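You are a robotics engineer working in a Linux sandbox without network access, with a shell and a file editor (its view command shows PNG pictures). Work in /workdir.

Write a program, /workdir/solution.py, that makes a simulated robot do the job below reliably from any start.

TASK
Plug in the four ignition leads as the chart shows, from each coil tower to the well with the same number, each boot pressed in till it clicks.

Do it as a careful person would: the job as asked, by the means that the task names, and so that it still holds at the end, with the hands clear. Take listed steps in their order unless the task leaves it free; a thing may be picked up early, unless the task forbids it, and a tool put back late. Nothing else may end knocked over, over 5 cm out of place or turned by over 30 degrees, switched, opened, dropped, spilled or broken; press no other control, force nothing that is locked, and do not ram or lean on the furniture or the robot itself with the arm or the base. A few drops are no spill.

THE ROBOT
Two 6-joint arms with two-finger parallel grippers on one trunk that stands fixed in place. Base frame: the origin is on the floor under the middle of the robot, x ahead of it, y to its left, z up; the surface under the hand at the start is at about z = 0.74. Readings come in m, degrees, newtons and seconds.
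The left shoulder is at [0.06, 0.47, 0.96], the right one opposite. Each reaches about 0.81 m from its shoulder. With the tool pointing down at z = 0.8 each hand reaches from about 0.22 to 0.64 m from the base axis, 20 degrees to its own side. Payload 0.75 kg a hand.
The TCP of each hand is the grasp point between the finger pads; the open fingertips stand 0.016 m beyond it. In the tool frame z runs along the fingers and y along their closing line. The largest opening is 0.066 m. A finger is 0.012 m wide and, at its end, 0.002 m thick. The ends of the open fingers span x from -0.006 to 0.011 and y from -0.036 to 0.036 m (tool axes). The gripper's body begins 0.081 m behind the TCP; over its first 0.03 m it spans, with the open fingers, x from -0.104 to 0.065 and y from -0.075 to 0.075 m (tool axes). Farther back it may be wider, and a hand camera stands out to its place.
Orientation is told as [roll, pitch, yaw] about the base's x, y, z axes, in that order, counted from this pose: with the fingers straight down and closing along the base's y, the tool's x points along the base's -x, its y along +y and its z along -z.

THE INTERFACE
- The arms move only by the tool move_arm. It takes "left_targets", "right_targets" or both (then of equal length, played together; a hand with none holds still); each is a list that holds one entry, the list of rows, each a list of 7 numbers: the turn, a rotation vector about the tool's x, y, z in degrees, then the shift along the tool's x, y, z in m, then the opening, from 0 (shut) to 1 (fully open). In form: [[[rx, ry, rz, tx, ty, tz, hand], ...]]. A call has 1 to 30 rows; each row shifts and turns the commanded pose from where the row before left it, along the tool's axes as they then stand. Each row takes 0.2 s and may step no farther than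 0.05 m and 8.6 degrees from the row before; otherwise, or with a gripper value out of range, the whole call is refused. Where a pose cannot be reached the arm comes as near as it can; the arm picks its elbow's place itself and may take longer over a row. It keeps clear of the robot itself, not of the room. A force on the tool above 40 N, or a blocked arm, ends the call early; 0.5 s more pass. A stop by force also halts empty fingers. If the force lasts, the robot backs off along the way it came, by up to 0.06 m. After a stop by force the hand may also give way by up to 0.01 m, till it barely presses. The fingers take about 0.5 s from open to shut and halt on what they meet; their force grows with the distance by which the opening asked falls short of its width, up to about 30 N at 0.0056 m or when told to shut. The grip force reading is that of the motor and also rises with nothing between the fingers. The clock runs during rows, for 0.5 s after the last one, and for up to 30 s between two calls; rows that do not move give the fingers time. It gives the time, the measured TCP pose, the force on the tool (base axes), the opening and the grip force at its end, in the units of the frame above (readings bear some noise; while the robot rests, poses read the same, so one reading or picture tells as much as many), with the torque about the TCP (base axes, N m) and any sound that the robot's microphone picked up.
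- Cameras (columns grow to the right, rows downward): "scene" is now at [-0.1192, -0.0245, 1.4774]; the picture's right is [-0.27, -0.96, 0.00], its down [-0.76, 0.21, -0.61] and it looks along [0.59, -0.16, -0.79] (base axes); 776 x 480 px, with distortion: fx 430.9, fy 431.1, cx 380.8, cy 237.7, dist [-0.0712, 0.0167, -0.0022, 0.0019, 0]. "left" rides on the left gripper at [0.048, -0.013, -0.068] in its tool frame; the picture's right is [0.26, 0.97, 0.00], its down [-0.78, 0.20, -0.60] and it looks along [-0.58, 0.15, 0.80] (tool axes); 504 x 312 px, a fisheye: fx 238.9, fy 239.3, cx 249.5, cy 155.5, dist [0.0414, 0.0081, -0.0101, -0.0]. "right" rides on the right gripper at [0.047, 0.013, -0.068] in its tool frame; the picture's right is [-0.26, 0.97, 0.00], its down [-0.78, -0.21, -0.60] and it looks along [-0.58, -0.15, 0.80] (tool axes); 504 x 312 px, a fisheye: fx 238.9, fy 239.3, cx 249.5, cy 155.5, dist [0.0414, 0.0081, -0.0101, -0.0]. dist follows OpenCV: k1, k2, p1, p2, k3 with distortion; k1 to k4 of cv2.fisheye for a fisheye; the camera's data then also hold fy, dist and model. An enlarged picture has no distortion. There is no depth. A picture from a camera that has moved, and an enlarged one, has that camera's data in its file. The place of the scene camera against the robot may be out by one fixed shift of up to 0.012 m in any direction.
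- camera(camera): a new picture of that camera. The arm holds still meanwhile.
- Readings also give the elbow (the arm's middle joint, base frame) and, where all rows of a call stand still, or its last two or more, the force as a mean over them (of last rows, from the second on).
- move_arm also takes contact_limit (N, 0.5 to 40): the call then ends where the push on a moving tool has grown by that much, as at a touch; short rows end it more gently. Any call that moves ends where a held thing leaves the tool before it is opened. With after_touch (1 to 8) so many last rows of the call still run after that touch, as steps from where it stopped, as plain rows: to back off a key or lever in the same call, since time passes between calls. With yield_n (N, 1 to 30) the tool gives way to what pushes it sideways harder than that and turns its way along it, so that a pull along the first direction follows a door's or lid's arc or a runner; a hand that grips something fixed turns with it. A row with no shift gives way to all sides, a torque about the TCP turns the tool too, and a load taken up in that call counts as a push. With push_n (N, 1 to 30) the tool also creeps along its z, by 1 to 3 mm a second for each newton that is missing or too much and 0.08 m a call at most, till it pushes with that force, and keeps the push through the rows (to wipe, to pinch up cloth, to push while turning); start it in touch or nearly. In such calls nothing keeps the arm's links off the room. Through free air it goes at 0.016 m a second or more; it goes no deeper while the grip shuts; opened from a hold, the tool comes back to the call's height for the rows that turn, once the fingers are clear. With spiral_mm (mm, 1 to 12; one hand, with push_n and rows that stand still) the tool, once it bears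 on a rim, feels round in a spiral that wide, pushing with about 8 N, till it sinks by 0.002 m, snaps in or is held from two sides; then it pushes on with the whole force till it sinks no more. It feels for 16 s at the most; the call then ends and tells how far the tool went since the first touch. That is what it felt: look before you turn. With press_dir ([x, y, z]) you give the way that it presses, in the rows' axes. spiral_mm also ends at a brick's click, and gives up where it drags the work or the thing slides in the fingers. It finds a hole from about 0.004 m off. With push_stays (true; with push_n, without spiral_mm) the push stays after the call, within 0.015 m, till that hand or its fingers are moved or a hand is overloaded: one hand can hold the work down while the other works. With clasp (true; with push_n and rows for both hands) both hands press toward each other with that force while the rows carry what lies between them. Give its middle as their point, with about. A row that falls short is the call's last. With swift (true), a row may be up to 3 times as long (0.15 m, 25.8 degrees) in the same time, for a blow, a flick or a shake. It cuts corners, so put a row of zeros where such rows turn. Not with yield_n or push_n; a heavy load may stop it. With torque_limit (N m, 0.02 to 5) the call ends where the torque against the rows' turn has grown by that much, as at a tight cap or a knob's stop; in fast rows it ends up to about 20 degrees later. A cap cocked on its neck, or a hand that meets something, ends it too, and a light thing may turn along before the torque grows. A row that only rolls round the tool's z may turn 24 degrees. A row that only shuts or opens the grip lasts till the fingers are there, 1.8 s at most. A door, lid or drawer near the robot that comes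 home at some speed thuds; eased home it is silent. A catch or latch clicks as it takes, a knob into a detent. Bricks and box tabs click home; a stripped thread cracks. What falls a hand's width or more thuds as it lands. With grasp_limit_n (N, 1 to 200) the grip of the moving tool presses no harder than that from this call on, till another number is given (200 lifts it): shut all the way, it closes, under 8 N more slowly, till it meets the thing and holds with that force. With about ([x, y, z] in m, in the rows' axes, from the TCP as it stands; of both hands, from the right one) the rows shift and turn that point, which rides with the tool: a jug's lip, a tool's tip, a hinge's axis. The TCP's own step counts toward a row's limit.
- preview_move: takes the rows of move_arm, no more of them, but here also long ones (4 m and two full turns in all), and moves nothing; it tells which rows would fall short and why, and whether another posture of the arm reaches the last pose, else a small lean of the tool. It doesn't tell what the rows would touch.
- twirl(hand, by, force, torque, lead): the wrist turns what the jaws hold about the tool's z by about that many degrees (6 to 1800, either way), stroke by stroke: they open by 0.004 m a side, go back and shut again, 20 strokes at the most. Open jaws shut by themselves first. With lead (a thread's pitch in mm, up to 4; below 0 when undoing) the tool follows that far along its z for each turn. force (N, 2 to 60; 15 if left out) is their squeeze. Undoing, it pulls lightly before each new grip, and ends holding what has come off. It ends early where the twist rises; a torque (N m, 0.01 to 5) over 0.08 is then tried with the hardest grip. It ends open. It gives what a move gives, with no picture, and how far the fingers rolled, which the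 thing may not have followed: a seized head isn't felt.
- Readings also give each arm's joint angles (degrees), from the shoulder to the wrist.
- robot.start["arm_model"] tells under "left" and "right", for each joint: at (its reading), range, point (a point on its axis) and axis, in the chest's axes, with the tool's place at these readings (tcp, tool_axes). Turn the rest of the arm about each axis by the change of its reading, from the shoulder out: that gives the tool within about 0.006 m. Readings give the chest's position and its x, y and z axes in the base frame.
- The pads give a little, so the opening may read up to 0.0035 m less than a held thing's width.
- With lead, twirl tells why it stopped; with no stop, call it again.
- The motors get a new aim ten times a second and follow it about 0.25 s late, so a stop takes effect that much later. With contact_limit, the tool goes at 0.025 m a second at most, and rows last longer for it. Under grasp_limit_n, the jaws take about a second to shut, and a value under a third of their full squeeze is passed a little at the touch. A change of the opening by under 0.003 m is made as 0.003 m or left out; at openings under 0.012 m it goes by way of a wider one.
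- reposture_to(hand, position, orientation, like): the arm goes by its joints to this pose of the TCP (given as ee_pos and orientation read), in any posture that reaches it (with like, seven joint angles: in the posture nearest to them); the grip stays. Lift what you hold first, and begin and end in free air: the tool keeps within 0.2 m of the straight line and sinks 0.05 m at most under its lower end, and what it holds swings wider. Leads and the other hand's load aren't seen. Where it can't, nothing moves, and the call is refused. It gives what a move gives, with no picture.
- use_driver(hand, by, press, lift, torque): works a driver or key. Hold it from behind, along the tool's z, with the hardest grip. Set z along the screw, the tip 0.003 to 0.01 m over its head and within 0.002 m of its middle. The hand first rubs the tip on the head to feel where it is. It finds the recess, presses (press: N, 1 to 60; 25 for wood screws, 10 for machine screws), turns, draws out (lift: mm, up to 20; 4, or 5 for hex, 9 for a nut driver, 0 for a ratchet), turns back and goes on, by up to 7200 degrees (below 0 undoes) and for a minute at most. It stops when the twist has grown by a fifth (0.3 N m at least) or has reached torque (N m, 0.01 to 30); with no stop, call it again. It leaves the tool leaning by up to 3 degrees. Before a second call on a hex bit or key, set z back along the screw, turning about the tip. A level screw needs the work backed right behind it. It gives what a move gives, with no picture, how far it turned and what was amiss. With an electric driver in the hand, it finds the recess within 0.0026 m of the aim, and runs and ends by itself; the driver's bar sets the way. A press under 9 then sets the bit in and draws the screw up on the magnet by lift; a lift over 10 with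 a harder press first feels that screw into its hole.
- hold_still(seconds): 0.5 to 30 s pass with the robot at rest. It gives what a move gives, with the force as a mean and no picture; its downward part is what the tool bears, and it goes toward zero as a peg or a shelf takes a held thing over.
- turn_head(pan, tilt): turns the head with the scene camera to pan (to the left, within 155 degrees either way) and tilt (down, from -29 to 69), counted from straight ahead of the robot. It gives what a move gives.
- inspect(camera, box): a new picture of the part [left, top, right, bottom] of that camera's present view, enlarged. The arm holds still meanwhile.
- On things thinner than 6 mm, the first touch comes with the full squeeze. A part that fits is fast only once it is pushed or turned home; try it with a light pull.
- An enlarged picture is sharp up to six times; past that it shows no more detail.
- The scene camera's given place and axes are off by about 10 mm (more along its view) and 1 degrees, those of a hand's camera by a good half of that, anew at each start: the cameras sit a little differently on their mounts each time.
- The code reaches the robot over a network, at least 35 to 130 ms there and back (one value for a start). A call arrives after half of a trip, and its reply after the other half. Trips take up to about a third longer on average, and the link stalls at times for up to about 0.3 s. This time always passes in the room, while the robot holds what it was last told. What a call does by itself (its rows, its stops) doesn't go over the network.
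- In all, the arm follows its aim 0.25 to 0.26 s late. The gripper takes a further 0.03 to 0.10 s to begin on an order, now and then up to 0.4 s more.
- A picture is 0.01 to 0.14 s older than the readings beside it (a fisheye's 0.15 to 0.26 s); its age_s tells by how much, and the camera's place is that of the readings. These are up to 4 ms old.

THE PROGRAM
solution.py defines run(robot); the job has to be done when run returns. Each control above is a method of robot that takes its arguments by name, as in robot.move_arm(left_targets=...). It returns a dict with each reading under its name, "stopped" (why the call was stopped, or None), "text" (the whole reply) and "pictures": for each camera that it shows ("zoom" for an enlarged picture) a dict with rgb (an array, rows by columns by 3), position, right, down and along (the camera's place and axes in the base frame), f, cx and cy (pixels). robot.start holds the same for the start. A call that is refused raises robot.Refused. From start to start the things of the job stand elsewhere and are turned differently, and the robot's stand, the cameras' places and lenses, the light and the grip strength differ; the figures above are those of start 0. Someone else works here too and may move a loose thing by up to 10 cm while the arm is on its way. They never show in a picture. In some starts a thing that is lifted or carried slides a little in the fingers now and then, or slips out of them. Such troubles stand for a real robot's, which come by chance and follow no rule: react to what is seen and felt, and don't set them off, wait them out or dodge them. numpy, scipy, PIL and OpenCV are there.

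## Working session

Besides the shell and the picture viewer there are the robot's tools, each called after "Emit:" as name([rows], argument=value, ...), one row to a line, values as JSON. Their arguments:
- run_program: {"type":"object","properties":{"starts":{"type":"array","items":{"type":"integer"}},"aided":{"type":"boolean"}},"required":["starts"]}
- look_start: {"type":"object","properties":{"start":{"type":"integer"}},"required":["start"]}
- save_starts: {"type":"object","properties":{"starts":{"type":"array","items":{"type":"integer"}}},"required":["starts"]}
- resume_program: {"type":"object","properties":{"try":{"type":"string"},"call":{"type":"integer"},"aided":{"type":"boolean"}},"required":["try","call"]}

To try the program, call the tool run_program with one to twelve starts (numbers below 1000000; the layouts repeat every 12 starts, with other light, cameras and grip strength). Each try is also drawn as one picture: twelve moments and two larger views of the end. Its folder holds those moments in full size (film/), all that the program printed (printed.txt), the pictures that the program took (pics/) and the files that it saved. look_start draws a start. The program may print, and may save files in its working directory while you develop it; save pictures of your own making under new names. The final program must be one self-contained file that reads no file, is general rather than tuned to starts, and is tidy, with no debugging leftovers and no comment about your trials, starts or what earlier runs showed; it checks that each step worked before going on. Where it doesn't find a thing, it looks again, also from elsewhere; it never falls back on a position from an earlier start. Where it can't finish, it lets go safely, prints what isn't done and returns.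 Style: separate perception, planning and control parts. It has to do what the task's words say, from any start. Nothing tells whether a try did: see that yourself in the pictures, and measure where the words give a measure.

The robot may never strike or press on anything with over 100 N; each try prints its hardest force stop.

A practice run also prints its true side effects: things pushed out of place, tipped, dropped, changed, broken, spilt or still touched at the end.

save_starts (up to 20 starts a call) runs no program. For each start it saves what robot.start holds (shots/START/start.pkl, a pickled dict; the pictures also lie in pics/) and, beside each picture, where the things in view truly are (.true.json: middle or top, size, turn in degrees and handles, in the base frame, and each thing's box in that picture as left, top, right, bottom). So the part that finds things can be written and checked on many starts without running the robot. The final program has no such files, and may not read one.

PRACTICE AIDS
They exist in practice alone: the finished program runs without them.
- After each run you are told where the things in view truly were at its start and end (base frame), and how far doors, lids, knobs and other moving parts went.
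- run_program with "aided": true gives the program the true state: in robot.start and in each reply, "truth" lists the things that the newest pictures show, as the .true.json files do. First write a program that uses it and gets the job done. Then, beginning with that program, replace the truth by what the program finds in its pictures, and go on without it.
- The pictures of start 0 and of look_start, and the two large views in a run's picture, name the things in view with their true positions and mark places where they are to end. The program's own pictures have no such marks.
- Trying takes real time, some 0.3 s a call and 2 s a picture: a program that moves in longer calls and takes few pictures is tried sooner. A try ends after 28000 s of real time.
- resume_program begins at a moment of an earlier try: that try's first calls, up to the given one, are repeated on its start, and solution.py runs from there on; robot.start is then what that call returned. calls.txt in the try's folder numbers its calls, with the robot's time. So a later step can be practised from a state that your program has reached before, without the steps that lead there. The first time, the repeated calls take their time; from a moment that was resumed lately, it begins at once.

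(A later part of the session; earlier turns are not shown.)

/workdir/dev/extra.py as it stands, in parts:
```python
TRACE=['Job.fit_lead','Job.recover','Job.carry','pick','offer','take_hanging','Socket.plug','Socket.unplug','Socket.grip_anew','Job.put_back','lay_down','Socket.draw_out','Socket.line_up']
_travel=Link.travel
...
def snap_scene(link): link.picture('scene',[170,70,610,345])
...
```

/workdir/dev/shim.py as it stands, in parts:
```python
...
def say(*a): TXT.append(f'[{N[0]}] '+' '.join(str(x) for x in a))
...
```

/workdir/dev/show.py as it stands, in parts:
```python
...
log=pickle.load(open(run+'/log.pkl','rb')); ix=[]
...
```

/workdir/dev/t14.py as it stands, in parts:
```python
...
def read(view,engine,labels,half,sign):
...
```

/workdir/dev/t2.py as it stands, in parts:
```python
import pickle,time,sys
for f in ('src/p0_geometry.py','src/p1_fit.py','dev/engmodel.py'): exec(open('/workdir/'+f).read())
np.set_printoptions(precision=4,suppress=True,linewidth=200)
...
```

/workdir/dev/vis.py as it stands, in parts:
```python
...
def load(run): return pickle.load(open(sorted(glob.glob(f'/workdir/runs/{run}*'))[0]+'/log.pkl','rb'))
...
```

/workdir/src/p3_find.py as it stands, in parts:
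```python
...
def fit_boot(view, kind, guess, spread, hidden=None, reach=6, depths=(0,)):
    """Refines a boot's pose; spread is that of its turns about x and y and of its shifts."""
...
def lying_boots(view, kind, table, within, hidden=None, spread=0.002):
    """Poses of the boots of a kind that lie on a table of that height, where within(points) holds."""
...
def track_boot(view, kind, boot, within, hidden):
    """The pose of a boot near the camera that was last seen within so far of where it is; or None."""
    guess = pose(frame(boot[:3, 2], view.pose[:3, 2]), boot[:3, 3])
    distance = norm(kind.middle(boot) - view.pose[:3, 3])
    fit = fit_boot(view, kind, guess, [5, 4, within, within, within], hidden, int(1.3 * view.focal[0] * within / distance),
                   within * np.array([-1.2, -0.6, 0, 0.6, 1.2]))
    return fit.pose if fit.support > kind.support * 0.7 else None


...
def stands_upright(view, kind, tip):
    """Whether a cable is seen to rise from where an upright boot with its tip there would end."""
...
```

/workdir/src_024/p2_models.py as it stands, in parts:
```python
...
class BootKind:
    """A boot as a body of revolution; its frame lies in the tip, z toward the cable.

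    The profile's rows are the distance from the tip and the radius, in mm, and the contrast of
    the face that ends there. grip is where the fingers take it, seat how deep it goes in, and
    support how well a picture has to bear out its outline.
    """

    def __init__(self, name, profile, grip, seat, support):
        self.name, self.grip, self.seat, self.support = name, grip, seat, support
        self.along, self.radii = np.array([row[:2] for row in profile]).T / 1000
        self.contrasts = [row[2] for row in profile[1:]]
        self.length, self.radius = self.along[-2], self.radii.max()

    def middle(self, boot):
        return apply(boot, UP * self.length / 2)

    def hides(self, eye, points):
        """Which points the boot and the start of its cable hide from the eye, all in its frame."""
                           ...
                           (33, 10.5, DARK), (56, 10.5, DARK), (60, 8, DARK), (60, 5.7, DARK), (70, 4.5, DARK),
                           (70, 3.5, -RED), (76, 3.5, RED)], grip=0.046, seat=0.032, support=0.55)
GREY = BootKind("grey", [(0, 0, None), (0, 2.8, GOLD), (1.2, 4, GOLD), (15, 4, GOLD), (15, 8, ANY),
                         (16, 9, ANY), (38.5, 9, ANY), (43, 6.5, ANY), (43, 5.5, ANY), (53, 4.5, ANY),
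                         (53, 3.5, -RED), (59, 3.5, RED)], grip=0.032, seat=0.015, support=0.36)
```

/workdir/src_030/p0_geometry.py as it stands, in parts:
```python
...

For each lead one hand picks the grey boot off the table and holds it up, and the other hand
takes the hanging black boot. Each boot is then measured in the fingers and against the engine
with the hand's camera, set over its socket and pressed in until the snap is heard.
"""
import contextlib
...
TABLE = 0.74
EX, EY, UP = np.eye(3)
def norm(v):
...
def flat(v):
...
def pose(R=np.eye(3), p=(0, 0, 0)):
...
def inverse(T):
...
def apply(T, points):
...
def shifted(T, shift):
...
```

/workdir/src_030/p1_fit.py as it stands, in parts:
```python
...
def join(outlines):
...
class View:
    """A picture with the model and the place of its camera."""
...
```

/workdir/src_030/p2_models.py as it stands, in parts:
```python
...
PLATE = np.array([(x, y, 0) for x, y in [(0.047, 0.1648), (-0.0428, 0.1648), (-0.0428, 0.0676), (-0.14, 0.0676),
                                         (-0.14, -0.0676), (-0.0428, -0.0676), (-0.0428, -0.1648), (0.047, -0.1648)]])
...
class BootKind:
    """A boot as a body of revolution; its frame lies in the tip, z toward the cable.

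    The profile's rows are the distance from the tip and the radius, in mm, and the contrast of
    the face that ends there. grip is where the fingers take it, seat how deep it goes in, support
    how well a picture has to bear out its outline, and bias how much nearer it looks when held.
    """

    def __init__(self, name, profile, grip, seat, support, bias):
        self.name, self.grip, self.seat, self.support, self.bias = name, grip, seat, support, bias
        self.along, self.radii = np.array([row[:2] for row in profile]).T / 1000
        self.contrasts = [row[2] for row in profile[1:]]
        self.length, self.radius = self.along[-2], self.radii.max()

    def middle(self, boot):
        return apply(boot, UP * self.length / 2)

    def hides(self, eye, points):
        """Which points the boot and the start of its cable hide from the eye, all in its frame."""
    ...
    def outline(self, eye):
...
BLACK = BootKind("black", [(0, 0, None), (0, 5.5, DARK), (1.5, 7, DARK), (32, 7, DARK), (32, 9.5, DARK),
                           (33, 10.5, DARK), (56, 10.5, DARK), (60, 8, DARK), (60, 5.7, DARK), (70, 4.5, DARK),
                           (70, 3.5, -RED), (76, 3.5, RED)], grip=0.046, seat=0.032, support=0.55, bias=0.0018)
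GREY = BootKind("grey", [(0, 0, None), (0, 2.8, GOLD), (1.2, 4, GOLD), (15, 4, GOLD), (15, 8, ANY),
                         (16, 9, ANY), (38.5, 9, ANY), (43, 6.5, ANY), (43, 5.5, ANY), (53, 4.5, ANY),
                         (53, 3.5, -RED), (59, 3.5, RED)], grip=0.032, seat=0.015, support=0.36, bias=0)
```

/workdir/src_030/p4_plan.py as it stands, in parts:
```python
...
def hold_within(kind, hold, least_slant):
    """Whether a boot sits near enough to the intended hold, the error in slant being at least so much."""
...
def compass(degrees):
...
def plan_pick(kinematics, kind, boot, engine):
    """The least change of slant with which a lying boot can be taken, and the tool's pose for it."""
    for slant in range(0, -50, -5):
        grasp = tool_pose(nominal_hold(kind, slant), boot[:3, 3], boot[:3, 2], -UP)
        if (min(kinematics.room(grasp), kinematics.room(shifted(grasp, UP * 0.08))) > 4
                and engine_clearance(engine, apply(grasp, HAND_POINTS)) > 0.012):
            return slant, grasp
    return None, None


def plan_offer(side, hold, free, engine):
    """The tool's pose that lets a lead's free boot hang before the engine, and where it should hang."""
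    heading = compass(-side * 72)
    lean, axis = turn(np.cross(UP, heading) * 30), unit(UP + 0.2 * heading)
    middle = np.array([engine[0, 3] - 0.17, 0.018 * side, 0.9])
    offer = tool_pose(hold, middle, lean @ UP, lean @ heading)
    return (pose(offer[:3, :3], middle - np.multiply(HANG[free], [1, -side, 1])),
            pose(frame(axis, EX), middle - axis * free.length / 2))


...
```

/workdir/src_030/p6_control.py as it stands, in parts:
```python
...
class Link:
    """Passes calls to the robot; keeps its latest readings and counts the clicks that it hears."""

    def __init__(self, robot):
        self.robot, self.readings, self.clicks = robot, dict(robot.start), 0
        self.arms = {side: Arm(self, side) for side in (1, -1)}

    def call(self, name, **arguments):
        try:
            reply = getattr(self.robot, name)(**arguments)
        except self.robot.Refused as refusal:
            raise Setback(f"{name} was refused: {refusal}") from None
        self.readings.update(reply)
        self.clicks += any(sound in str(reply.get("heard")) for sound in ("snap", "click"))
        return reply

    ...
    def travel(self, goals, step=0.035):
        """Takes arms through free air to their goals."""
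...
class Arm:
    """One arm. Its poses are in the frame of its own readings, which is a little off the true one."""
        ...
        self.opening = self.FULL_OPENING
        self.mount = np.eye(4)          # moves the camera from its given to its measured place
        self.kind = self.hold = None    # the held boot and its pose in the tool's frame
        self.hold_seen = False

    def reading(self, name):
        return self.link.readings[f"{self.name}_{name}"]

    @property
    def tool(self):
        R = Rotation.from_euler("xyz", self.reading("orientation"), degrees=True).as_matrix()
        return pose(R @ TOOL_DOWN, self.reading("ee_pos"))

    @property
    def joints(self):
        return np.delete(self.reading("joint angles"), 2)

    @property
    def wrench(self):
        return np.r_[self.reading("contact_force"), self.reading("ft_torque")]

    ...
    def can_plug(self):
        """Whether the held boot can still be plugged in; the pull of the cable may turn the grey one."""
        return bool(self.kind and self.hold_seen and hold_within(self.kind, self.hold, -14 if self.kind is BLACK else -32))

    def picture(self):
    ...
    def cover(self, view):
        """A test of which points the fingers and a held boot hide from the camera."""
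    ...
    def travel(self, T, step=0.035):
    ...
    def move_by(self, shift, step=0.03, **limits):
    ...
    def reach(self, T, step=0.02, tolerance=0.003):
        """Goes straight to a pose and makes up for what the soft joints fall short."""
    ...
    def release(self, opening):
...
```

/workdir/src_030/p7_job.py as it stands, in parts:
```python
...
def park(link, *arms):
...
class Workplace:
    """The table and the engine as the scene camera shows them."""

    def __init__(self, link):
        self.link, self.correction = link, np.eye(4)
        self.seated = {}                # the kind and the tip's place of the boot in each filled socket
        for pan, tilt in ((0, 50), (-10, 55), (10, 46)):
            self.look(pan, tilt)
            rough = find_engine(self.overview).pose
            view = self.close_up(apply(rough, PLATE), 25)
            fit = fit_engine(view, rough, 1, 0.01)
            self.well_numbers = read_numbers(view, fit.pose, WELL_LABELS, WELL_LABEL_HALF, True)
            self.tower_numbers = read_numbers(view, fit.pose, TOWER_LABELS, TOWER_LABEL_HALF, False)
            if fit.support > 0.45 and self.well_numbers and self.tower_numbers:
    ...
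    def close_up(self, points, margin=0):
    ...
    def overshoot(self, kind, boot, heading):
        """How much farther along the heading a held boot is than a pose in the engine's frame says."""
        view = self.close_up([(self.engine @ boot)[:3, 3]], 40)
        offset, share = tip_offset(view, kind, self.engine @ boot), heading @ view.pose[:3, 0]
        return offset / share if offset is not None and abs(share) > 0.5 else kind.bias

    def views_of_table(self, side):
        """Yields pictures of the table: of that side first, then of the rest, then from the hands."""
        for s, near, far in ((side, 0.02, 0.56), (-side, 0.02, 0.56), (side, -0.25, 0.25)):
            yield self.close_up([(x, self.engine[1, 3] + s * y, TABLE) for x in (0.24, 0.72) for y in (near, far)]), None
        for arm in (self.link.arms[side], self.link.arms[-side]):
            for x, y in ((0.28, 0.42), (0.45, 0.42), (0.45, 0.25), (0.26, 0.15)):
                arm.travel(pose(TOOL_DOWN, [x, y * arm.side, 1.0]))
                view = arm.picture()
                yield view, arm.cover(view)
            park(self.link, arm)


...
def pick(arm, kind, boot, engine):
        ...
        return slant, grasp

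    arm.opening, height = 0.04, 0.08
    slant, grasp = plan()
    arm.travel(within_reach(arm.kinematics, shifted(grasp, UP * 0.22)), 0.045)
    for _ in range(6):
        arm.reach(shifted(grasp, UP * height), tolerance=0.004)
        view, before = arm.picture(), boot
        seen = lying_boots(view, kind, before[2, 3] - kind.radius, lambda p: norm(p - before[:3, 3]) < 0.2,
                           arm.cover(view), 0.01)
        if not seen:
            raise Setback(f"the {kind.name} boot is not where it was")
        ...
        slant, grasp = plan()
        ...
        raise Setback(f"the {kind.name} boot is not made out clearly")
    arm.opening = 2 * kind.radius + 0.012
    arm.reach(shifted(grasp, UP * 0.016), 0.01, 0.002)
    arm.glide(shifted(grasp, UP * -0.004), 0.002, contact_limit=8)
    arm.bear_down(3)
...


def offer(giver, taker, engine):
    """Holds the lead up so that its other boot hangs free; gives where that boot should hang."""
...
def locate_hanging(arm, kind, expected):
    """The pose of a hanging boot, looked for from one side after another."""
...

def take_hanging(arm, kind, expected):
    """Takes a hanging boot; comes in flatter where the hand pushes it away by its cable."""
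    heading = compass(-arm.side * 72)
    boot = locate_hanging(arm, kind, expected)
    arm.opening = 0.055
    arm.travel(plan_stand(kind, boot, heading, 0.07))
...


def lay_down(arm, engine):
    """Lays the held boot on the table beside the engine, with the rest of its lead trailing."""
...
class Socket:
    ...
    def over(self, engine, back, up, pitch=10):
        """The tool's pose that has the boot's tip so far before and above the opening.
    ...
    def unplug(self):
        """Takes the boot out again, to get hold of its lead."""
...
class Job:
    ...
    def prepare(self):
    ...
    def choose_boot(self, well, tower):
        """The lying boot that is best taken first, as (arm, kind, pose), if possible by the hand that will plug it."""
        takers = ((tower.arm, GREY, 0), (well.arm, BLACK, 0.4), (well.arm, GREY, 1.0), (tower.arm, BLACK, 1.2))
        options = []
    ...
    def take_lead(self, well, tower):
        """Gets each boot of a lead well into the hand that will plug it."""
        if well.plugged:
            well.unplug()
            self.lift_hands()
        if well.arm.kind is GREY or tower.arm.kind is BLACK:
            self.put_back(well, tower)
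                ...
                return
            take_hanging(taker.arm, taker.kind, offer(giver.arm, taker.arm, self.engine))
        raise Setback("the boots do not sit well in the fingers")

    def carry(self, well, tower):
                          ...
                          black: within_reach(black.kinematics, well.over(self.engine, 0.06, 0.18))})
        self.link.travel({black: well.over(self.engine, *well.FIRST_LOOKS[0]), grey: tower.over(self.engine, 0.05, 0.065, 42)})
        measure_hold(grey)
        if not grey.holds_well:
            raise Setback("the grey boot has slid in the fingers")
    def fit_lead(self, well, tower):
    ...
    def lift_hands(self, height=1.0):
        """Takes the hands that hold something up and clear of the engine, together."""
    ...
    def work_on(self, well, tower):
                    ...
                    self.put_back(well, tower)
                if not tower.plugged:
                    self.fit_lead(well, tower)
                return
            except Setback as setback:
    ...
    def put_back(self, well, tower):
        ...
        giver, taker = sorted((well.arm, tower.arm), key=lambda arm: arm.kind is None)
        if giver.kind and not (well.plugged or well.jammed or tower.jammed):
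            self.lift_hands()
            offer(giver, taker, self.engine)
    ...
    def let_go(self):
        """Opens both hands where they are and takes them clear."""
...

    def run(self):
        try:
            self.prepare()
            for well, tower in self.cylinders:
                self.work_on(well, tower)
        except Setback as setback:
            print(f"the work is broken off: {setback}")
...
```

```bash
cd /workdir; python3 - <<'E'
def sub(path,a,b):
    s=open(path).read(); assert s.count(a)==1,(path,a,s.count(a)); open(path,'w').write(s.replace(a,b))
P='src/p0_geometry.py'
sub(P,'''For each lead one hand picks the grey boot off the table and holds it up, and the other hand
takes the hanging black boot. Each boot is then measured in the fingers and against the engine
with the hand's camera, set over its socket and pressed in until the snap is heard.
''','''The scene camera finds the engine, reads its numbers and finds the loose leads. For each lead one
hand picks a boot off the table and holds it up, and the other hand takes the boot that hangs
down. Each boot is then measured in the fingers and against the engine, set over its socket (the
black one over the well, the grey one over the tower) and pressed in until its click is heard.
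''')
P='src/p2_models.py'
sub(P,'''    the face that ends there. grip is where the fingers take it, seat how deep it goes in, support
    how well a picture has to bear out its outline, and bias how much nearer it looks when held.
    """

    def __init__(self, name, profile, grip, seat, support, bias):
        self.name, self.grip, self.seat, self.support, self.bias = name, grip, seat, support, bias
''','''    the face that ends there. grip is where the fingers take it, seat how deep it goes in, and
    support how well a picture has to bear out its outline.
    """

    def __init__(self, name, profile, grip, seat, support):
        self.name, self.grip, self.seat, self.support = name, grip, seat, support
''')
sub(P,', support=0.55, bias=0.0018)',', support=0.55)')
sub(P,', support=0.36, bias=0)',', support=0.36)')
P='src/p3_find.py'
sub(P,'''    distance = norm(kind.middle(boot) - view.pose[:3, 3])
    fit = fit_boot(view, kind, guess, [5, 4, within, within, within], hidden, int(1.3 * view.focal[0] * within / distance),
                   within * np.array([-1.2, -0.6, 0, 0.6, 1.2]))
''','''    reach = int(1.3 * view.focal[0] * within / norm(kind.middle(boot) - view.pose[:3, 3]))
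    fit = fit_boot(view, kind, guess, [5, 4, within, within, within], hidden, reach,
                   within * np.array([-1.2, -0.6, 0, 0.6, 1.2]))
''')
P='src/p6_control.py'
sub(P,'''    """Passes calls to the robot; keeps its latest readings and counts the clicks that it hears."""

    def __init__(self, robot):
        self.robot, self.readings, self.clicks = robot, dict(robot.start), 0
''','''    """Passes calls to the robot; keeps its latest readings and what it has heard."""

    def __init__(self, robot):
        self.robot, self.readings = robot, dict(robot.start)
        self.clicks = 0                 # how often a boot was heard to go home
        self.popped = False             # whether a boot was heard to come out
''')
sub(P,'''        self.clicks += any(sound in str(reply.get("heard")) for sound in ("snap", "click"))
''','''        heard = str(reply.get("heard"))
        self.clicks += "snap" in heard or "click" in heard
        self.popped |= "pop" in heard
''')
sub(P,'''    @property
    def holds_well(self):
        """Whether the held boot sits well enough to start on its lead."""
        return bool(self.kind and self.hold_seen and hold_within(self.kind, self.hold, -14 if self.kind is BLACK else -18))
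''','''    def holds_within(self, least_slants):
        return bool(self.kind and self.hold_seen and hold_within(self.kind, self.hold, least_slants[self.kind]))

    @property
    def holds_well(self):
        """Whether the held boot sits well enough to start on its lead."""
        return self.holds_within({BLACK: -14, GREY: -18})
''')
sub(P,'''        return bool(self.kind and self.hold_seen and hold_within(self.kind, self.hold, -14 if self.kind is BLACK else -32))
''','''        return self.holds_within({BLACK: -14, GREY: -32})
''')
P='src/p7_job.py'
sub(P,'''    """The table and the engine as the scene camera shows them."""

''','''    """The table and the engine as the scene camera shows them."""

    USUAL_OVERSHOOT = 0.0018            # a hand's camera takes the far tip of a held boot for nearer than it is

''')
sub(P,'''else kind.bias
''','''else self.USUAL_OVERSHOOT

    def check_seats(self):
        """If a boot was heard to pop out, looks which sockets it has left empty."""
        if self.link.popped:
            self.link.popped = False
            view = self.close_up(apply(self.engine, np.r_[PLATE, PLATE + UP * 0.14]))
            self.seated = {socket: (kind, tip) for socket, (kind, tip) in self.seated.items()
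                           if stands_upright(view, kind, apply(self.engine, tip))}
''')
sub(P,'''            yield self.close_up([(x, self.engine[1, 3] + s * y, TABLE) for x in (0.24, 0.72) for y in (near, far)]), None
''','''            corners = [(x, self.engine[1, 3] + s * y, TABLE) for x in (0.24, 0.72) for y in (near, far)]
            yield self.close_up(corners), None
''')
sub(P,'''def take_hanging(arm, kind, expected):
    """Takes a hanging boot; comes in flatter where the hand pushes it away by its cable."""
    heading = compass(-arm.side * 72)
    boot = locate_hanging(arm, kind, expected)
''','''def take_hanging(arm, kind, boot):
    """Takes a hanging boot; comes in flatter where the hand pushes it away by its cable."""
    heading = compass(-arm.side * 72)
''')
sub(P,'''def lay_down(arm, engine):''','''def hand_over(giver, taker, kind, engine):
    """Has one hand take, well before the engine, the boot that hangs from the other."""
    expected = offer(giver, taker, engine)
    boot = locate_hanging(taker, kind, expected)
    ahead = (kind.middle(boot) - kind.middle(expected))[0]
    if ahead > 0.025:                   # the hand would get under the loops of the plugged leads
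        giver.reach(shifted(giver.tool, EX * -ahead), tolerance=0.01)
        boot = locate_hanging(taker, kind, expected)
    take_hanging(taker, kind, boot)


def lay_down(arm, engine):''')
sub(P,'''            take_hanging(taker.arm, taker.kind, offer(giver.arm, taker.arm, self.engine))
''','''            hand_over(giver.arm, taker.arm, taker.kind, self.engine)
''')
sub(P,'''        if well.plugged:
            well.unplug()
            self.lift_hands()
''','''        for socket in (well, tower):
            if socket.plugged:
                socket.unplug()
                self.lift_hands()
''')
sub(P,'''        """The lying boot that is best taken first, as (arm, kind, pose), if possible by the hand that will plug it."""
''','''        """The best lying boot to take, as (arm, kind, pose); if possible for the hand that will plug it."""
''')
sub(P,'''        self.link.travel({black: well.over(self.engine, *well.FIRST_LOOKS[0]), grey: tower.over(self.engine, 0.05, 0.065, 42)})
''','''        self.link.travel({black: well.over(self.engine, *well.FIRST_LOOKS[0]),
                          grey: tower.over(self.engine, 0.05, 0.065, 42)})
''')
sub(P,'''                if not tower.plugged:
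                    self.fit_lead(well, tower)
''','''                if not (well.plugged and tower.plugged):
                    self.fit_lead(well, tower)
''')
sub(P,'''        if giver.kind and not (well.plugged or well.jammed or tower.jammed):
''','''        if giver.kind and not any(socket.plugged or socket.jammed for socket in (well, tower)):
''')
sub(P,'''    def run(self):
        try:
            self.prepare()
            for well, tower in self.cylinders:
                self.work_on(well, tower)
''','''    def pulled_out(self):
        """The finished leads of which a boot has come out again."""
        finished = [lead for lead in self.cylinders if all(socket.plugged for socket in lead)]
        self.workplace.check_seats()
        return [lead for lead in finished if not all(socket.plugged for socket in lead)]

    def run(self):
        try:
            self.prepare()
            waiting = list(self.cylinders)
            for _ in range(2 * len(waiting)):
                if waiting:
                    self.work_on(*waiting.pop(0))
                    waiting = self.pulled_out() + waiting
''')
E
awk 'length>120{print FILENAME":"FNR": "length}' src/*.py; grep -n "bias" src/*.py dev/extra_base.py
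cat > dev/faults3.py <<'E'
# --- forced faults: a seated boot is pulled out
DONE=set()
_wo=Job.work_on
def work_on(self,well,tower):
    _wo(self,well,tower)
    k=sum(s.plugged for c in self.cylinders for s in c)
    grey_first=self.engine[1,3]<-0.03
    if k==4 and 'out' not in DONE:
        DONE.add('out'); s=tower if grey_first else well; say('FAULT pull out',s.name)
        entry=self.workplace.seated[s]
        try:
            s.unplug(); s.arm.move_by(-s.heading*0.06); s.arm.release(0.05); s.arm.move_by(-s.arm.tool[:3,2]*0.08); park(self.link,s.arm)
        except Setback as e: say('fault failed',e); self.let_go()
        self.workplace.seated[s]=entry; snap_scene(self.link)
Job.work_on=work_on
_cs=Workplace.check_seats
def check_seats(self):
    p=self.link.popped; b=[s.name for s in self.seated]; _cs(self); say('   seats popped',p,'lost',[n for n in b if n not in [s.name for s in self.seated]])
Workplace.check_seats=check_seats
E
sed -i "s/'take_hanging',/'take_hanging','locate_hanging',/" dev/extra_base.py
cat dev/extra_base.py dev/faults3.py > dev/extra.py; bash dev/build.sh; echo built
```

```text
built
```

Emit:
run_program(starts=[101,111,110], aided=true)

```text
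start 101: the program ran to its end; ended at 1165 s after 789 calls; force stops 0; side effects: none; picture: runs/031_start101/film.png
truly, at the start (base frame, m): ignition lead middle [0.428, 0.252, 0.748]; long plug boot middle [0.516, 0.156, 0.75], turned 31.0 degrees; short coil boot middle [0.449, 0.135, 0.749], turned 5.0 degrees; ignition lead middle [0.405, 0.15, 0.751]; long plug boot middle [0.372, 0.035, 0.753], turned -39.0 degrees; short coil boot middle [0.342, 0.054, 0.749], turned -32.0 degrees; ignition lead middle [0.277, -0.354, 0.744]; long plug boot middle [0.364, -0.262, 0.75], turned -33.0 degrees; short coil boot middle [0.322, -0.245, 0.749], turned -34.0 degrees; ignition lead middle [0.662, -0.443, 0.745]; long plug boot middle [0.619, -0.325, 0.75], turned 29.0 degrees; short coil boot middle [0.585, -0.355, 0.749], turned 38.0 degrees; ignition chart middle [0.778, -0.023, 0.873], turned -82.0 degrees
truly, at the end (base frame, m): ignition lead middle [0.479, -0.136, 0.933]; long plug boot middle [0.513, -0.205, 0.817], turned -121.0 degrees; short coil boot middle [0.447, -0.076, 0.818], turned -92.0 degrees; ignition lead middle [0.457, -0.132, 0.935]; long plug boot middle [0.513, -0.135, 0.817], turned -150.0 degrees; short coil boot middle [0.403, -0.124, 0.818], turned -145.0 degrees; ignition lead middle [0.485, -0.096, 0.933]; long plug boot middle [0.513, -0.065, 0.817], turned 37.0 degrees; short coil boot middle [0.448, -0.124, 0.818], turned 78.0 degrees; ignition lead middle [0.458, -0.036, 0.931]; long plug boot middle [0.513, 0.005, 0.817], turned 47.0 degrees; short coil boot middle [0.403, -0.076, 0.818], turned 17.0 degrees
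lead for well 3: the hanging grey boot is lost from view
lead for well 4: the fingers did not close on the grey boot
all four leads are plugged in
plugged 8

start 111: the program ran to its end; ended at 1067 s after 748 calls; force stops 0; side effects: none; picture: runs/031_start111/film.png
truly, at the start (base frame, m): ignition lead middle [0.591, 0.379, 0.745]; long plug boot middle [0.571, 0.255, 0.75], turned -21.0 degrees; short coil boot middle [0.532, 0.277, 0.749], turned -11.0 degrees; ignition lead middle [0.421, 0.29, 0.745]; long plug boot middle [0.395, 0.167, 0.75], turned -24.0 degrees; short coil boot middle [0.357, 0.191, 0.749], turned -14.0 degrees; ignition lead middle [0.448, -0.3, 0.745]; long plug boot middle [0.433, -0.173, 0.75], turned 27.0 degrees; short coil boot middle [0.398, -0.201, 0.749], turned 54.0 degrees; ignition lead middle [0.509, -0.371, 0.745]; long plug boot middle [0.529, -0.246, 0.75], turned -1.0 degrees; short coil boot middle [0.485, -0.255, 0.749], turned 169.0 degrees; ignition chart middle [0.722, -0.098, 0.873], turned -103.0 degrees
truly, at the end (base frame, m): ignition lead middle [0.483, -0.041, 0.931]; long plug boot middle [0.513, -0.105, 0.817], turned 134.0 degrees; short coil boot middle [0.447, 0.024, 0.818], turned 112.0 degrees; ignition lead middle [0.458, -0.031, 0.927]; long plug boot middle [0.513, -0.035, 0.817], turned 145.0 degrees; short coil boot middle [0.403, -0.024, 0.818], turned 107.0 degrees; ignition lead middle [0.495, -0.019, 0.926]; long plug boot middle [0.513, 0.035, 0.817], turned 34.0 degrees; short coil boot middle [0.447, -0.024, 0.818], turned 69.0 degrees; ignition lead middle [0.459, 0.064, 0.932]; long plug boot middle [0.513, 0.105, 0.817], turned 33.0 degrees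; short coil boot middle [0.404, 0.024, 0.818], turned 6.0 degrees
all four leads are plugged in
plugged 8

start 110: the program ran to its end; ended at 1554 s after 1043 calls; force stops 0; side effects: none; picture: runs/031_start110/film.png
truly, at the start (base frame, m): ignition lead middle [0.586, 0.287, 0.745]; long plug boot middle [0.628, 0.168, 0.75], turned 8.0 degrees; short coil boot middle [0.583, 0.169, 0.749], turned 17.0 degrees; ignition lead middle [0.449, 0.186, 0.745]; long plug boot middle [0.435, 0.061, 0.75], turned -18.0 degrees; short coil boot middle [0.395, 0.082, 0.749], turned -9.0 degrees; ignition lead middle [0.415, -0.38, 0.745]; long plug boot middle [0.446, -0.258, 0.75], turned -6.0 degrees; short coil boot middle [0.402, -0.263, 0.749], turned 4.0 degrees; ignition lead middle [0.603, -0.488, 0.745]; long plug boot middle [0.606, -0.362, 0.75], turned 7.0 degrees; short coil boot middle [0.564, -0.377, 0.749], turned 17.0 degrees
truly, at the end (base frame, m): ignition lead middle [0.511, -0.128, 0.928]; long plug boot middle [0.563, -0.135, 0.817], turned 146.0 degrees; short coil boot middle [0.453, -0.124, 0.818], turned 92.0 degrees; ignition lead middle [0.501, -0.042, 0.931]; long plug boot middle [0.563, 0.005, 0.817], turned 33.0 degrees; short coil boot middle [0.453, -0.076, 0.818], turned 2.0 degrees; ignition lead middle [0.535, -0.098, 0.933]; long plug boot middle [0.563, -0.065, 0.817], turned 39.0 degrees; short coil boot middle [0.497, -0.124, 0.818], turned 62.0 degrees; ignition lead middle [0.527, -0.133, 0.927]; long plug boot middle [0.563, -0.205, 0.818], turned 81.0 degrees; short coil boot middle [0.497, -0.076, 0.818], turned 95.0 degrees
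lead for well 3: the fingers did not close on the grey boot
lead for well 3: the fingers did not close on the grey boot
lead for well 3: the hanging grey boot is lost from view
all four leads are plugged in
plugged 8
```

```bash
cd /workdir; for s in 101 111 110; do echo == $s; grep -E "> (fit_lead|pick|offer|locate|unplug|put_back|recover|carry)|SETBACK|FAULT|fault|seats|pop|thud|follow" runs/031_start$s/trace.txt | cut -c1-150 | awk '/follow/{c++; if(c%3!=1) next} {print}' | sed 's/  */ /g'; done | head -230
```

```text
== 101
[10] > fit_lead well 2 tower 2 t 21.4
[12] > pick right grey t 24.7
[24] > offer right left t 47.5
[27] > locate_hanging left black t 58.5
[33] #9 follow [367.6 -18.4 915.1] [-1.7 21.3 57.4] moved [ 3.4 9.5 -0.2] sup 0.63
[40] > carry well 2 tower 2 t 81.2
[118] seats popped False lost []
[118] > fit_lead well 3 tower 3 t 185.0
[120] > pick left grey t 186.8
[133] > offer left right t 209.4
[135] > locate_hanging right black t 218.1
[140] > locate_hanging right black t 231.2
[146] #30 follow [334.5 46.8 890. ] [ 2.6 14.3 56.9] moved [-19.3 -1.6 13.1] sup 0.79
[154] > offer right left t 250.1
[157] > locate_hanging left grey t 257.0
[166] #36 follow [326.4 -10. 896. ] [ 4.1 39.1 35.6] moved [15.7 22. -6.7] sup 0.57
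[175] > carry well 3 tower 3 t 282.7
[265] FAULT pull out tower 3
[265] > unplug tower 3 t 405.6
[298] move_arm ['heard: pop', 'stopped in row 1 (left hand): the arm was blocked; the commanded pose is now the measured one']
[308] seats popped True lost ['tower 3']
[308] > fit_lead well 3 tower 3 t 458.9
[308] > unplug well 3 t 458.9
[338] move_arm ['heard: pop']
[343] > offer right left t 497.6
[345] > locate_hanging left grey t 503.8
[351] #66 follow [363. -35.8 994.2] [ 2.5 52.6 55.4] moved [ 5.9 -6.9 -9.4] sup 0.33
[357] SETBACK the hanging grey boot is lost from view
[357] > recover well 3 t 525.3
[366] > fit_lead well 3 tower 3 t 542.3
[366] > offer right left t 542.3
[368] > locate_hanging left grey t 548.4
[376] #73 follow [329.6 -12.2 908.5] [-0.5 14.3 21.7] moved [ 2. -0.6 -0.9] sup 0.54
[381] > offer left right t 571.1
[384] > locate_hanging right black t 578.2
[389] > locate_hanging right black t 587.8
[397] #79 follow [360.5 41.4 871.5] [-1.2 6.4 21.5] moved [-2.4 -2.2 -0.2] sup 0.75
[401] > carry well 3 tower 3 t 604.3
[497] seats popped True lost []
[497] > fit_lead well 4 tower 4 t 731.6
[499] > pick left grey t 733.3
[514] SETBACK the fingers did not close on the grey boot
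[514] > recover well 4 t 755.8
[521] > fit_lead well 4 tower 4 t 769.9
[525] > pick left grey t 773.2
[542] > offer left right t 800.9
[545] > locate_hanging right black t 812.6
[550] > locate_hanging right black t 825.7
[559] #107 follow [335.9 52.1 897.3] [-2.4 9. 20.5] moved [ 0.1 -1.1 0.3] sup 0.71
[564] > carry well 4 tower 4 t 844.8
[649] seats popped False lost []
[649] > fit_lead well 1 tower 1 t 961.0
[653] > pick right grey t 964.3
[668] > offer right left t 989.0
[670] > locate_hanging left black t 998.3
[679] #129 follow [359.4 -11.8 913.5] [-1.6 6.9 20.8] moved [-1.6 1.7 -0.4] sup 0.67
[684] > carry well 1 tower 1 t 1022.2
[788] seats popped False lost []
== 111
[10] > fit_lead well 2 tower 2 t 21.0
[12] > pick right grey t 24.6
[27] > offer right left t 49.5
[29] > locate_hanging left black t 58.6
[34] > locate_hanging left black t 70.3
[40] #10 follow [359.1 -20.5 903.6] [ 1.1 28.9 62. ] moved [10.3 3.2 0.7] sup 0.53
[48] #13 follow [351.9 -6.3 894.8] [-4. -1. -0.7] moved [-1.5 0.1 1.1] sup 0.59
[50] > carry well 2 tower 2 t 92.0
[157] seats popped False lost []
[157] > fit_lead well 3 tower 3 t 227.6
[159] > pick left grey t 229.2
[174] > offer left right t 254.2
[176] > locate_hanging right black t 263.2
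[187] #35 follow [357.4 11.8 902.9] [-2.9 -1. -0.4] moved [-1.9 -0.1 0.6] sup 0.71
[189] > carry well 3 tower 3 t 286.8
[289] FAULT pull out well 3
[289] > unplug well 3 t 421.6
[329] move_arm ['heard: pop']
[338] move_arm ['heard: thud']
[340] seats popped True lost ['well 3']
[340] > fit_lead well 3 tower 3 t 481.1
[340] > unplug tower 3 t 481.1
[366] move_arm ['heard: pop', 'stopped in row 1 (left hand): the arm was blocked; the commanded pose is now the measured one']
[371] > offer left right t 517.7
[373] > locate_hanging right black t 524.4
[384] #65 follow [349.4 15.5 902.2] [-0.1 -2.6 -1. ] moved [-2.4 -1.6 3.9] sup 0.73
[386] > carry well 3 tower 3 t 545.7
[484] seats popped True lost []
[484] > fit_lead well 4 tower 4 t 680.2
[486] > pick left grey t 681.8
[500] > offer left right t 706.0
[502] > locate_hanging right black t 715.4
[513] #86 follow [351.6 6. 903.1] [-3.9 -0.5 -0.4] moved [-1.4 -0.5 0.3] sup 0.69
[515] > carry well 4 tower 4 t 738.7
[620] seats popped False lost []
[620] > fit_lead well 1 tower 1 t 877.1
[622] > pick right grey t 879.2
[637] > offer right left t 904.5
[639] > locate_hanging left black t 914.1
[650] #108 follow [344.9 -6.5 897.5] [-1.3 -1.7 -0.3] moved [-0.4 0.9 0.3] sup 0.63
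[652] > carry well 1 tower 1 t 937.4
[747] seats popped False lost []
== 110
[10] > fit_lead well 2 tower 2 t 21.7
[12] > pick right grey t 24.9
[26] > offer right left t 49.4
[28] > locate_hanging left black t 59.1
[34] #9 follow [392.7 -13.4 908.9] [-2.3 18.1 59.6] moved [-3.2 5.2 4.7] sup 0.56
[42] > carry well 2 tower 2 t 82.9
[145] seats popped False lost []
[145] > fit_lead well 3 tower 3 t 217.0
[147] > pick left grey t 219.0
[162] > offer left right t 244.5
[164] > locate_hanging right black t 253.7
[170] #29 follow [403.3 16. 901.8] [ 0.2 25.3 50.8] moved [ 1.8 -11.1 1.6] sup 0.78
[178] > carry well 3 tower 3 t 276.2
[267] FAULT pull out tower 3
[267] > unplug tower 3 t 397.3
[332] move_arm ['heard: pop']
[344] seats popped True lost ['tower 3']
[344] > fit_lead well 3 tower 3 t 481.5
[344] > unplug well 3 t 481.5
[375] move_arm ['heard: pop']
[380] > offer right left t 521.9
[382] > locate_hanging left grey t 528.2
[397] #62 follow [ 391.3 5.8 1030.4] [ 0.9 18.4 72. ] moved [ 8.7 -1.5 25.4] sup 0.36
[407] #65 follow [ 394.2 -7.2 1008.4] [-2.2 5.1 -0.6] moved [-0.5 -0.4 -8.3] sup 0.30
[409] SETBACK the fingers did not close on the grey boot
[409] > recover well 3 t 572.4
[416] > fit_lead well 3 tower 3 t 585.6
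[416] > offer right left t 585.6
[418] > locate_hanging left grey t 591.8
[432] > locate_hanging left grey t 621.2
[451] #78 follow [ 402.9 4.2 1030. ] [ 0.6 -3.7 3.4] moved [-4.3 -4.6 5.3] sup 0.27
[453] SETBACK the fingers did not close on the grey boot
[453] > recover well 3 t 655.7
[460] > fit_lead well 3 tower 3 t 667.8
[460] > offer right left t 667.8
[462] > locate_hanging left grey t 674.1
[476] > locate_hanging left grey t 703.5
[487] SETBACK the hanging grey boot is lost from view
[487] > recover well 3 t 722.1
[494] > put_back well 3 tower 3 t 736.5
[495] > offer right left t 737.8
[501] move_arm ['heard: thud']
[508] > fit_lead well 3 tower 3 t 770.8
[510] > pick left grey t 772.4
[525] > offer left right t 797.6
[528] > locate_hanging right black t 808.1
[537] #97 follow [401.6 16.1 901.5] [-2.3 7.5 20.5] moved [-1.2 -2.1 0.2] sup 0.72
[541] > carry well 3 tower 3 t 829.5
[737] seats popped True lost []
[737] > fit_lead well 4 tower 4 t 1080.0
[741] > pick right black t 1083.5
[756] > offer right left t 1110.4
[759] > locate_hanging left grey t 1121.0
[767] #130 follow [418.2 -21.8 902. ] [ 0.5 11.5 22.1] moved [ 2.1 0.4 -1.7] sup 0.60
[772] > carry well 4 tower 4 t 1140.9
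[866] seats popped False lost []
[866] > fit_lead well 1 tower 1 t 1268.1
[870] > pick right black t 1271.5
[898] > pick right black t 1323.3
[924] > pick right grey t 1375.7
[938] > offer right left t 1402.5
[940] > locate_hanging left black t 1410.4
[949] #162 follow [401.1 -14.2 931.5] [-1.1 2.9 15.1] moved [-4.1 8.6 2.8] sup 0.56
[953] > carry well 1 tower 1 t 1430.8
[1042] seats popped False lost []
```

```bash
cd /workdir; awk -F'[][]' '$2>=497 && $2<=543' runs/031_start101/trace.txt | cut -c1-170 | sed 's/  */ /g'; python3 dev/sum.py 031 2>&1 | cut -c1-220 | head -60
```

```text
[497] seats popped True lost []
[497] > fit_lead well 4 tower 4 t 731.6
[499] > pick left grey t 733.3
[514] SETBACK the fingers did not close on the grey boot
[514] > recover well 4 t 755.8
[521] > fit_lead well 4 tower 4 t 769.9
[525] > pick left grey t 773.2
[540] #103 held_boot sup 0.53 cost -50 [-0.5 1.7 1. 1.3 -2.9 17.6]
[540] hold [-1.7 2.8 1.1] w 0.0109 
[542] > offer left right t 800.9
== 031_start101 [789] END t 1164.9
  W2 [44+36] hold -0 -2 -2 sup 66,70,66 lu1 35mm/31N*
  T2 [85+27] hold 0 1 3 sup 66,42,62,51 lu1 15mm/24N*
  W3 [179+37] hold -3 1 -4 sup 69,74,71 lu1 31mm/21N*
  T3 [221+37] hold -3 -1 -1 sup 66,54,48,50 lu1 14mm/26N*
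  [286] move_arm ['stopped in row 1 (left hand): the arm was blocked; the commanded pose is now the measured one']
  [290] move_arm ['stopped in row 1 (left hand): the arm was blocked; the commanded pose is now the measured one']
  [294] move_arm ['stopped in row 1 (left hand): the arm was blocked; the commanded pose is now the measured one']
  [298] move_arm ['heard: pop', 'stopped in row 1 (left hand): the arm was blocked; the commanded pose is now the measured one']
  [331] move_arm ['stopped in row 1 (right hand): the arm was blocked; the commanded pose is now the measured one']
  [336] move_arm ['stopped in row 1 (right hand): the arm was blocked; the commanded pose is now the measured one']
  [357] SETBACK the hanging grey boot is lost from view
  [362] move_arm ["left hand out of reach, approached as far as the arm can: row 14 (row 14: the arm can't take that pose from this postur
  W3 [405+36] hold -2 1 -2 sup 71,69,74 lu1 31mm/22N*
  T3 [446+43] hold -4 0 -2 sup 66,58,52 lu1 16mm/22N*
  [514] SETBACK the fingers did not close on the grey boot
  W4 [568+34] hold -2 -2 -2 sup 64,61,60 lu1 31mm/18N*
  T4 [607+35] hold -7 3 2 sup 66,51,55 lu1 16mm/13N*
  W1 [688+47] hold -0 0 -3 sup 62,57,57 lu1 33mm/30N*
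  T1 [740+42] hold -6 0 3 sup 63,59,60,59 lu1 16mm/22N*
== 031_start110 [1043] END t 1553.8
  W2 [46+45] hold -0 0 -3 sup 71,69,73 lu1 34mm/32N*
  T2 [96+43] hold 0 -3 2 sup 62,53,55 lu1 17mm/24N*
  W3 [182+32] hold -1 -0 -2 sup 65,74,73 lu1 32mm/22N*
  T3 [219+42] hold -0 -1 2 sup 62,61,58 lu1 16mm/26N*
  [290] move_arm ['stopped in row 1 (left hand): the arm was blocked; the commanded pose is now the measured one']
  [294] move_arm ['stopped in row 1 (left hand): the arm was blocked; the commanded pose is now the measured one']
  [298] move_arm ['stopped in row 1 (left hand): the arm was blocked; the commanded pose is now the measured one']
  [302] move_arm ['stopped in row 1 (left hand): the arm was blocked; the commanded pose is now the measured one']
  [306] move_arm ['stopped in row 1 (left hand): the arm was blocked; the commanded pose is now the measured one']
  [310] move_arm ['stopped in row 1 (left hand): the arm was blocked; the commanded pose is now the measured one']
  [314] move_arm ['stopped in row 1 (left hand): the arm was blocked; the commanded pose is now the measured one']
  [318] move_arm ['stopped in row 1 (left hand): the arm was blocked; the commanded pose is now the measured one']
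  [322] move_arm ['stopped in row 1 (left hand): the arm was blocked; the commanded pose is now the measured one']
  [326] move_arm ['stopped in row 1 (left hand): the arm was blocked; the commanded pose is now the measured one']
  [330] move_arm ['stopped in row 1 (left hand): the arm was blocked; the commanded pose is now the measured one']
  [367] move_arm ['stopped in row 1 (right hand): the arm was blocked; the commanded pose is now the measured one']
  [372] move_arm ['stopped in row 1 (right hand): the arm was blocked; the commanded pose is now the measured one']
  [409] SETBACK the fingers did not close on the grey boot
  [453] SETBACK the fingers did not close on the grey boot
  [487] SETBACK the hanging grey boot is lost from view
  [501] move_arm ['heard: thud']
  W3 [545+140] hold 6 -0 -2 sup 64,73,72,75,72,73,71 lu3 0mm/20N -1mm/18N 31mm/24N*
  T3 [690+40] hold -1 -1 2 sup 59,56,55 lu1 19mm/30N*
  W4 [776+35] hold -1 -4 2 sup 63,57,56 lu1 31mm/18N*
  T4 [816+44] hold -8 1 -2 sup 64,59,56 lu1 16mm/19N*
  W1 [957+42] hold 1 1 -3 sup 65,61,60 lu1 31mm/20N*
  T1 [1004+32] hold -6 -3 4 sup 60,56,55 lu1 15mm/17N*
== 031_start111 [748] END t 1066.6
  W2 [54+60] hold -3 -2 0 sup 69,72,69 lu1 26mm/21N 31mm/16N*
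  T2 [119+31] hold -11 -4 3 sup 72,63,55 lu1 16mm/20N*
  W3 [193+48] hold -2 -1 -1 sup 72,77,76 lu1 33mm/34N*
  T3 [246+37] hold -2 -4 2 sup 59,58,56 lu1 17mm/21N*
  [313] move_arm ['stopped in row 1 (right hand): the arm was blocked; the commanded pose is now the measured one']
  [317] move_arm ['stopped in row 1 (right hand): the arm was blocked; the commanded pose is now the measured one']
  [322] move_arm ['stopped in row 1 (right hand): the arm was blocked; the commanded pose is now the measured one']
  [326] move_arm ['stopped in row 1 (right hand): the arm was blocked; the commanded pose is now the measured one']
  [338] move_arm ['heard: thud']
  [361] move_arm ['stopped in row 1 (left hand): the arm was blocked; the commanded pose is now the measured one']
  [366] move_arm ['heard: pop', 'stopped in row 1 (left hand): the arm was blocked; the commanded pose is now the measured one']
```

```bash
cd /workdir; python3 - <<'E'
import pickle,numpy as np
L=pickle.load(open('runs/031_start101/log.pkl','rb'))
for i,e in enumerate(L):
    if 497<=e['n']<=530: print(i,e['n'],e['cam'],e['tag'],e['last']['left_ee_pos'],e['last']['left_gripper_width'],[round(f['support'],2) for f in e['fits']])
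E
python3 dev/show.py 031_start101 3 560 93:99
```

```text
93 497 scene check_seats [0.2765, 0.3849, 1.1009] 0.0304 []
94 498 scene views_of_table [0.2765, 0.3849, 1.1009] 0.0304 [np.float64(0.48), np.float64(0.69), np.float64(0.49), np.float64(0.2)]
95 504 left pick [0.5603, 0.2285, 0.8285] 0.0406 [np.float64(0.58)]
96 507 left pick [0.5516, 0.2288, 0.7792] 0.0406 [np.float64(0.55)]
97 515 scene recover [0.5597, 0.2308, 0.7766] 0.0399 []
98 522 scene views_of_table [0.2764, 0.3835, 1.0984] 0.0399 [np.float64(0.52), np.float64(0.73), np.float64(0.49), np.float64(0.26)]
99 523 scene views_of_table [0.2764, 0.3835, 1.0984] 0.0399 [np.float64(0.49), np.float64(0.77), np.float64(0.33), np.float64(0.3), np.float64(0.25), np.float64(0.18), np.float64(0.16)]
100 524 scene views_of_table [0.2764, 0.3835, 1.0984] 0.0399 [np.float64(0.47), np.float64(0.77), np.float64(0.47), np.float64(0.31), np.float64(0.28), np.float64(0.18), np.float64(0.31), np.float64(0.28), np.float64(0.85)]
101 530 left pick [0.5618, 0.2324, 0.8291] 0.0399 [np.float64(0.56)]
```

View /workdir/tmp/a.png

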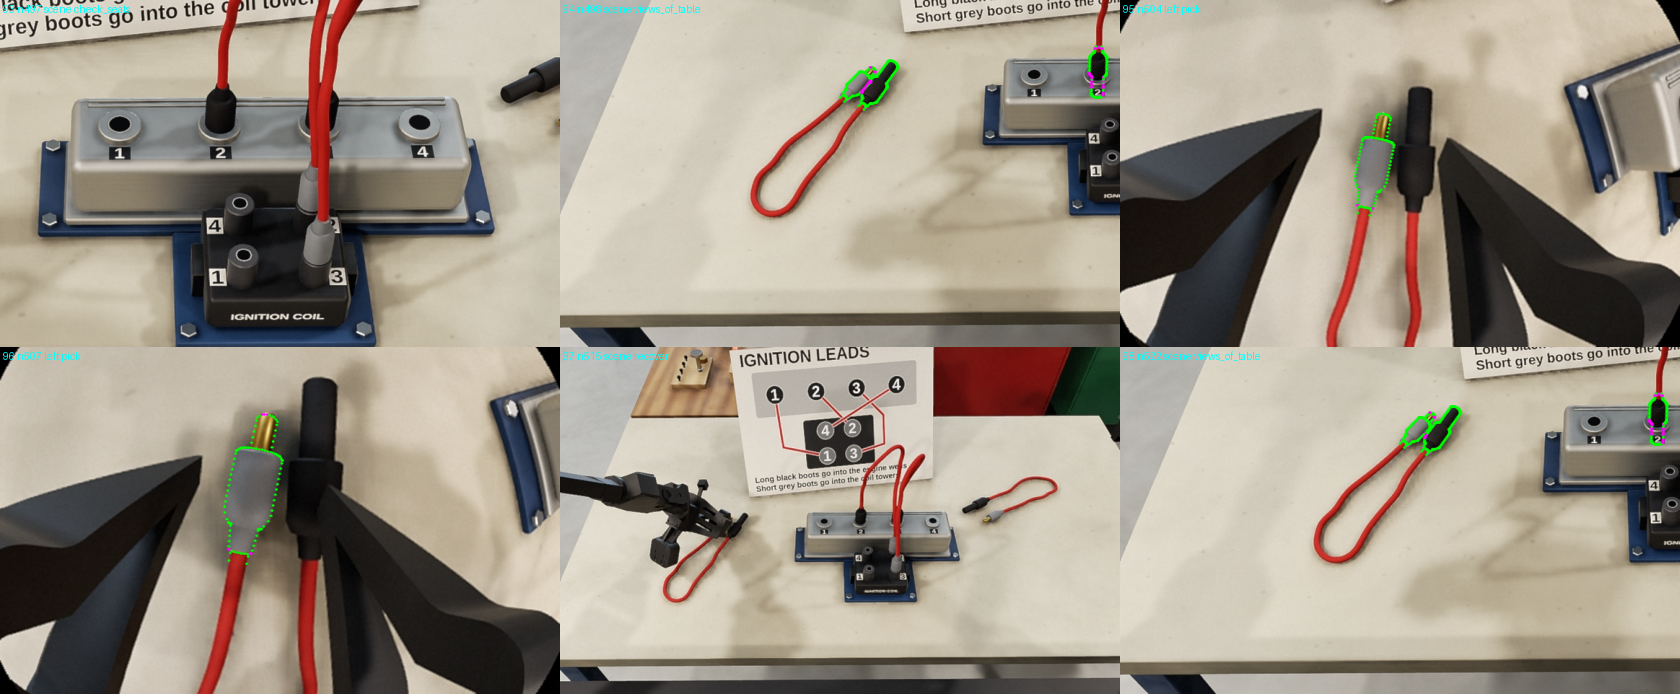

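```bash
cd /workdir; python3 - <<'E'
def sub(path,a,b):
    s=open(path).read(); assert s.count(a)==1,(path,a,s.count(a)); open(path,'w').write(s.replace(a,b))
sub('src/p4_plan.py','''def plan_offer(''','''def plan_dodge(kind, boot, others):
    """The hand's shift that brings a finger between a lying boot and another, given by its middle, beside it."""
    offsets, side = np.reshape(others, (-1, 3)) - apply(boot, UP * kind.grip), np.cross(UP, boot[:3, 2])
    beside = (np.abs(offsets @ boot[:3, 2]) < 0.035) & (np.abs(np.abs(offsets @ side) - 0.021) < 0.009)
    return side * -0.004 * np.sign(np.sign(offsets[beside] @ side).sum())


def plan_offer(''')
P='src/p7_job.py'
sub(P,'''        return slant, grasp

    arm.opening, height = 0.04, 0.08
''','''        return slant, grasp

    def lying_near(view, wanted):
        return lying_boots(view, wanted, boot[2, 3] - kind.radius, lambda p: norm(p - boot[:3, 3]) < 0.2,
                           arm.cover(view), 0.01)

    arm.opening, height = 0.04, 0.08
''')
sub(P,'''        seen = lying_boots(view, kind, before[2, 3] - kind.radius, lambda p: norm(p - before[:3, 3]) < 0.2,
                           arm.cover(view), 0.01)
''','''        seen = lying_near(view, kind)
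''')
sub(P,'''    arm.opening = 2 * kind.radius + 0.012
    arm.reach(shifted(grasp, UP * 0.016), 0.01, 0.002)
''','''    others = [other.middle(lying) for other in (BLACK, GREY) for lying in lying_near(view, other)]
    grasp = shifted(grasp, plan_dodge(kind, boot, others))
    arm.opening = 2 * kind.radius + 0.012
    arm.reach(shifted(grasp, UP * 0.016), 0.01, 0.002)
''')
E
cat > dev/t33.py <<'E'
import glob,re,numpy as np,pickle,sys,time
src=''.join(open(f).read() for f in sorted(glob.glob('src/p*.py'))); exec(src)
np.set_printoptions(precision=0,suppress=True,linewidth=200)
class FL: pass
for d in sorted(glob.glob('runs/026_*'))+sorted(glob.glob('runs/031_*')):
    L=pickle.load(open(d+'/log.pkl','rb')); out=[]
    for i,e in enumerate(L):
        if e['tag']=='pick' and L[i+1]['tag']!='pick':
            link=FL(); link.readings=e['last']; arm=Arm(link,1 if e['cam']=='left' else -1); arm.mount=e['mounts'][e['cam']]
            v=View(e['pic']); v.pose=arm.tool@arm.mount@inverse(arm.tool)@v.pose
            if not e['fits']: continue
            ref=min((f['pose'] for f in e['fits'] if f['support']>.36),key=lambda T:norm(flat(T[:3,3]+T[:3,2]*.035-arm.tool[:3,3])),default=None)
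            if ref is None: continue
            t=time.time()
            bs=[(k,b) for k in (BLACK,GREY) for b in lying_boots(v,k,ref[2,3]-.0095,lambda p:norm(p-ref[:3,3])<.2,arm.cover(v),.01)]
            if not bs: out.append('none'); continue
            kind,boot=min(bs,key=lambda kb:norm(kb[1][:3,3]-ref[:3,3])); side=np.cross(UP,boot[:3,2])
            oth=[k.middle(b) for k,b in bs]
            out.append(f"{kind.name[0]}{[int(1000*(o-boot[:3,3])@side) for o in oth]}{'DODGE%+.0f'%(1000*plan_dodge(kind,boot,oth)@side) if norm(plan_dodge(kind,boot,oth))>0 else ''}")
    print(d[5:],*out,f'{time.time()-t:.1f}s')
E
python3 dev/t33.py
```

```text
026_start100 g[0] g[0] g[0] g[0] 0.2s
026_start101 g[0] g[-35, 0] g[31, 0] g[0] 0.1s
026_start102 g[0] g[0] g[0] g[0] 0.1s
026_start103 g[0] g[0] g[0] g[0] 0.2s
026_start104 g[0] g[0] g[0] g[0] 0.2s
026_start105 g[0] g[0] g[0] g[0] 0.1s
026_start106 g[0] g[0] g[0] g[0] 0.1s
026_start107 g[0] g[0] g[0] g[0] 0.1s
026_start108 g[0] g[0] g[0] g[0] 0.4s
026_start109 g[0] g[0] g[0] g[0] 0.2s
026_start110 g[0] g[0] g[0] g[0] 0.2s
026_start111 g[0] g[0] g[0] g[0] 0.2s
031_start101 g[0] g[-35, 0] g[22, 0]DODGE-4 g[25, 0]DODGE-4 g[0] 0.1s
031_start110 g[0] g[0] g[0] b[0, -127] b[0] b[0] g[102, 0] 0.3s
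031_start111 g[0] g[0] g[0] g[0] 0.4s
```

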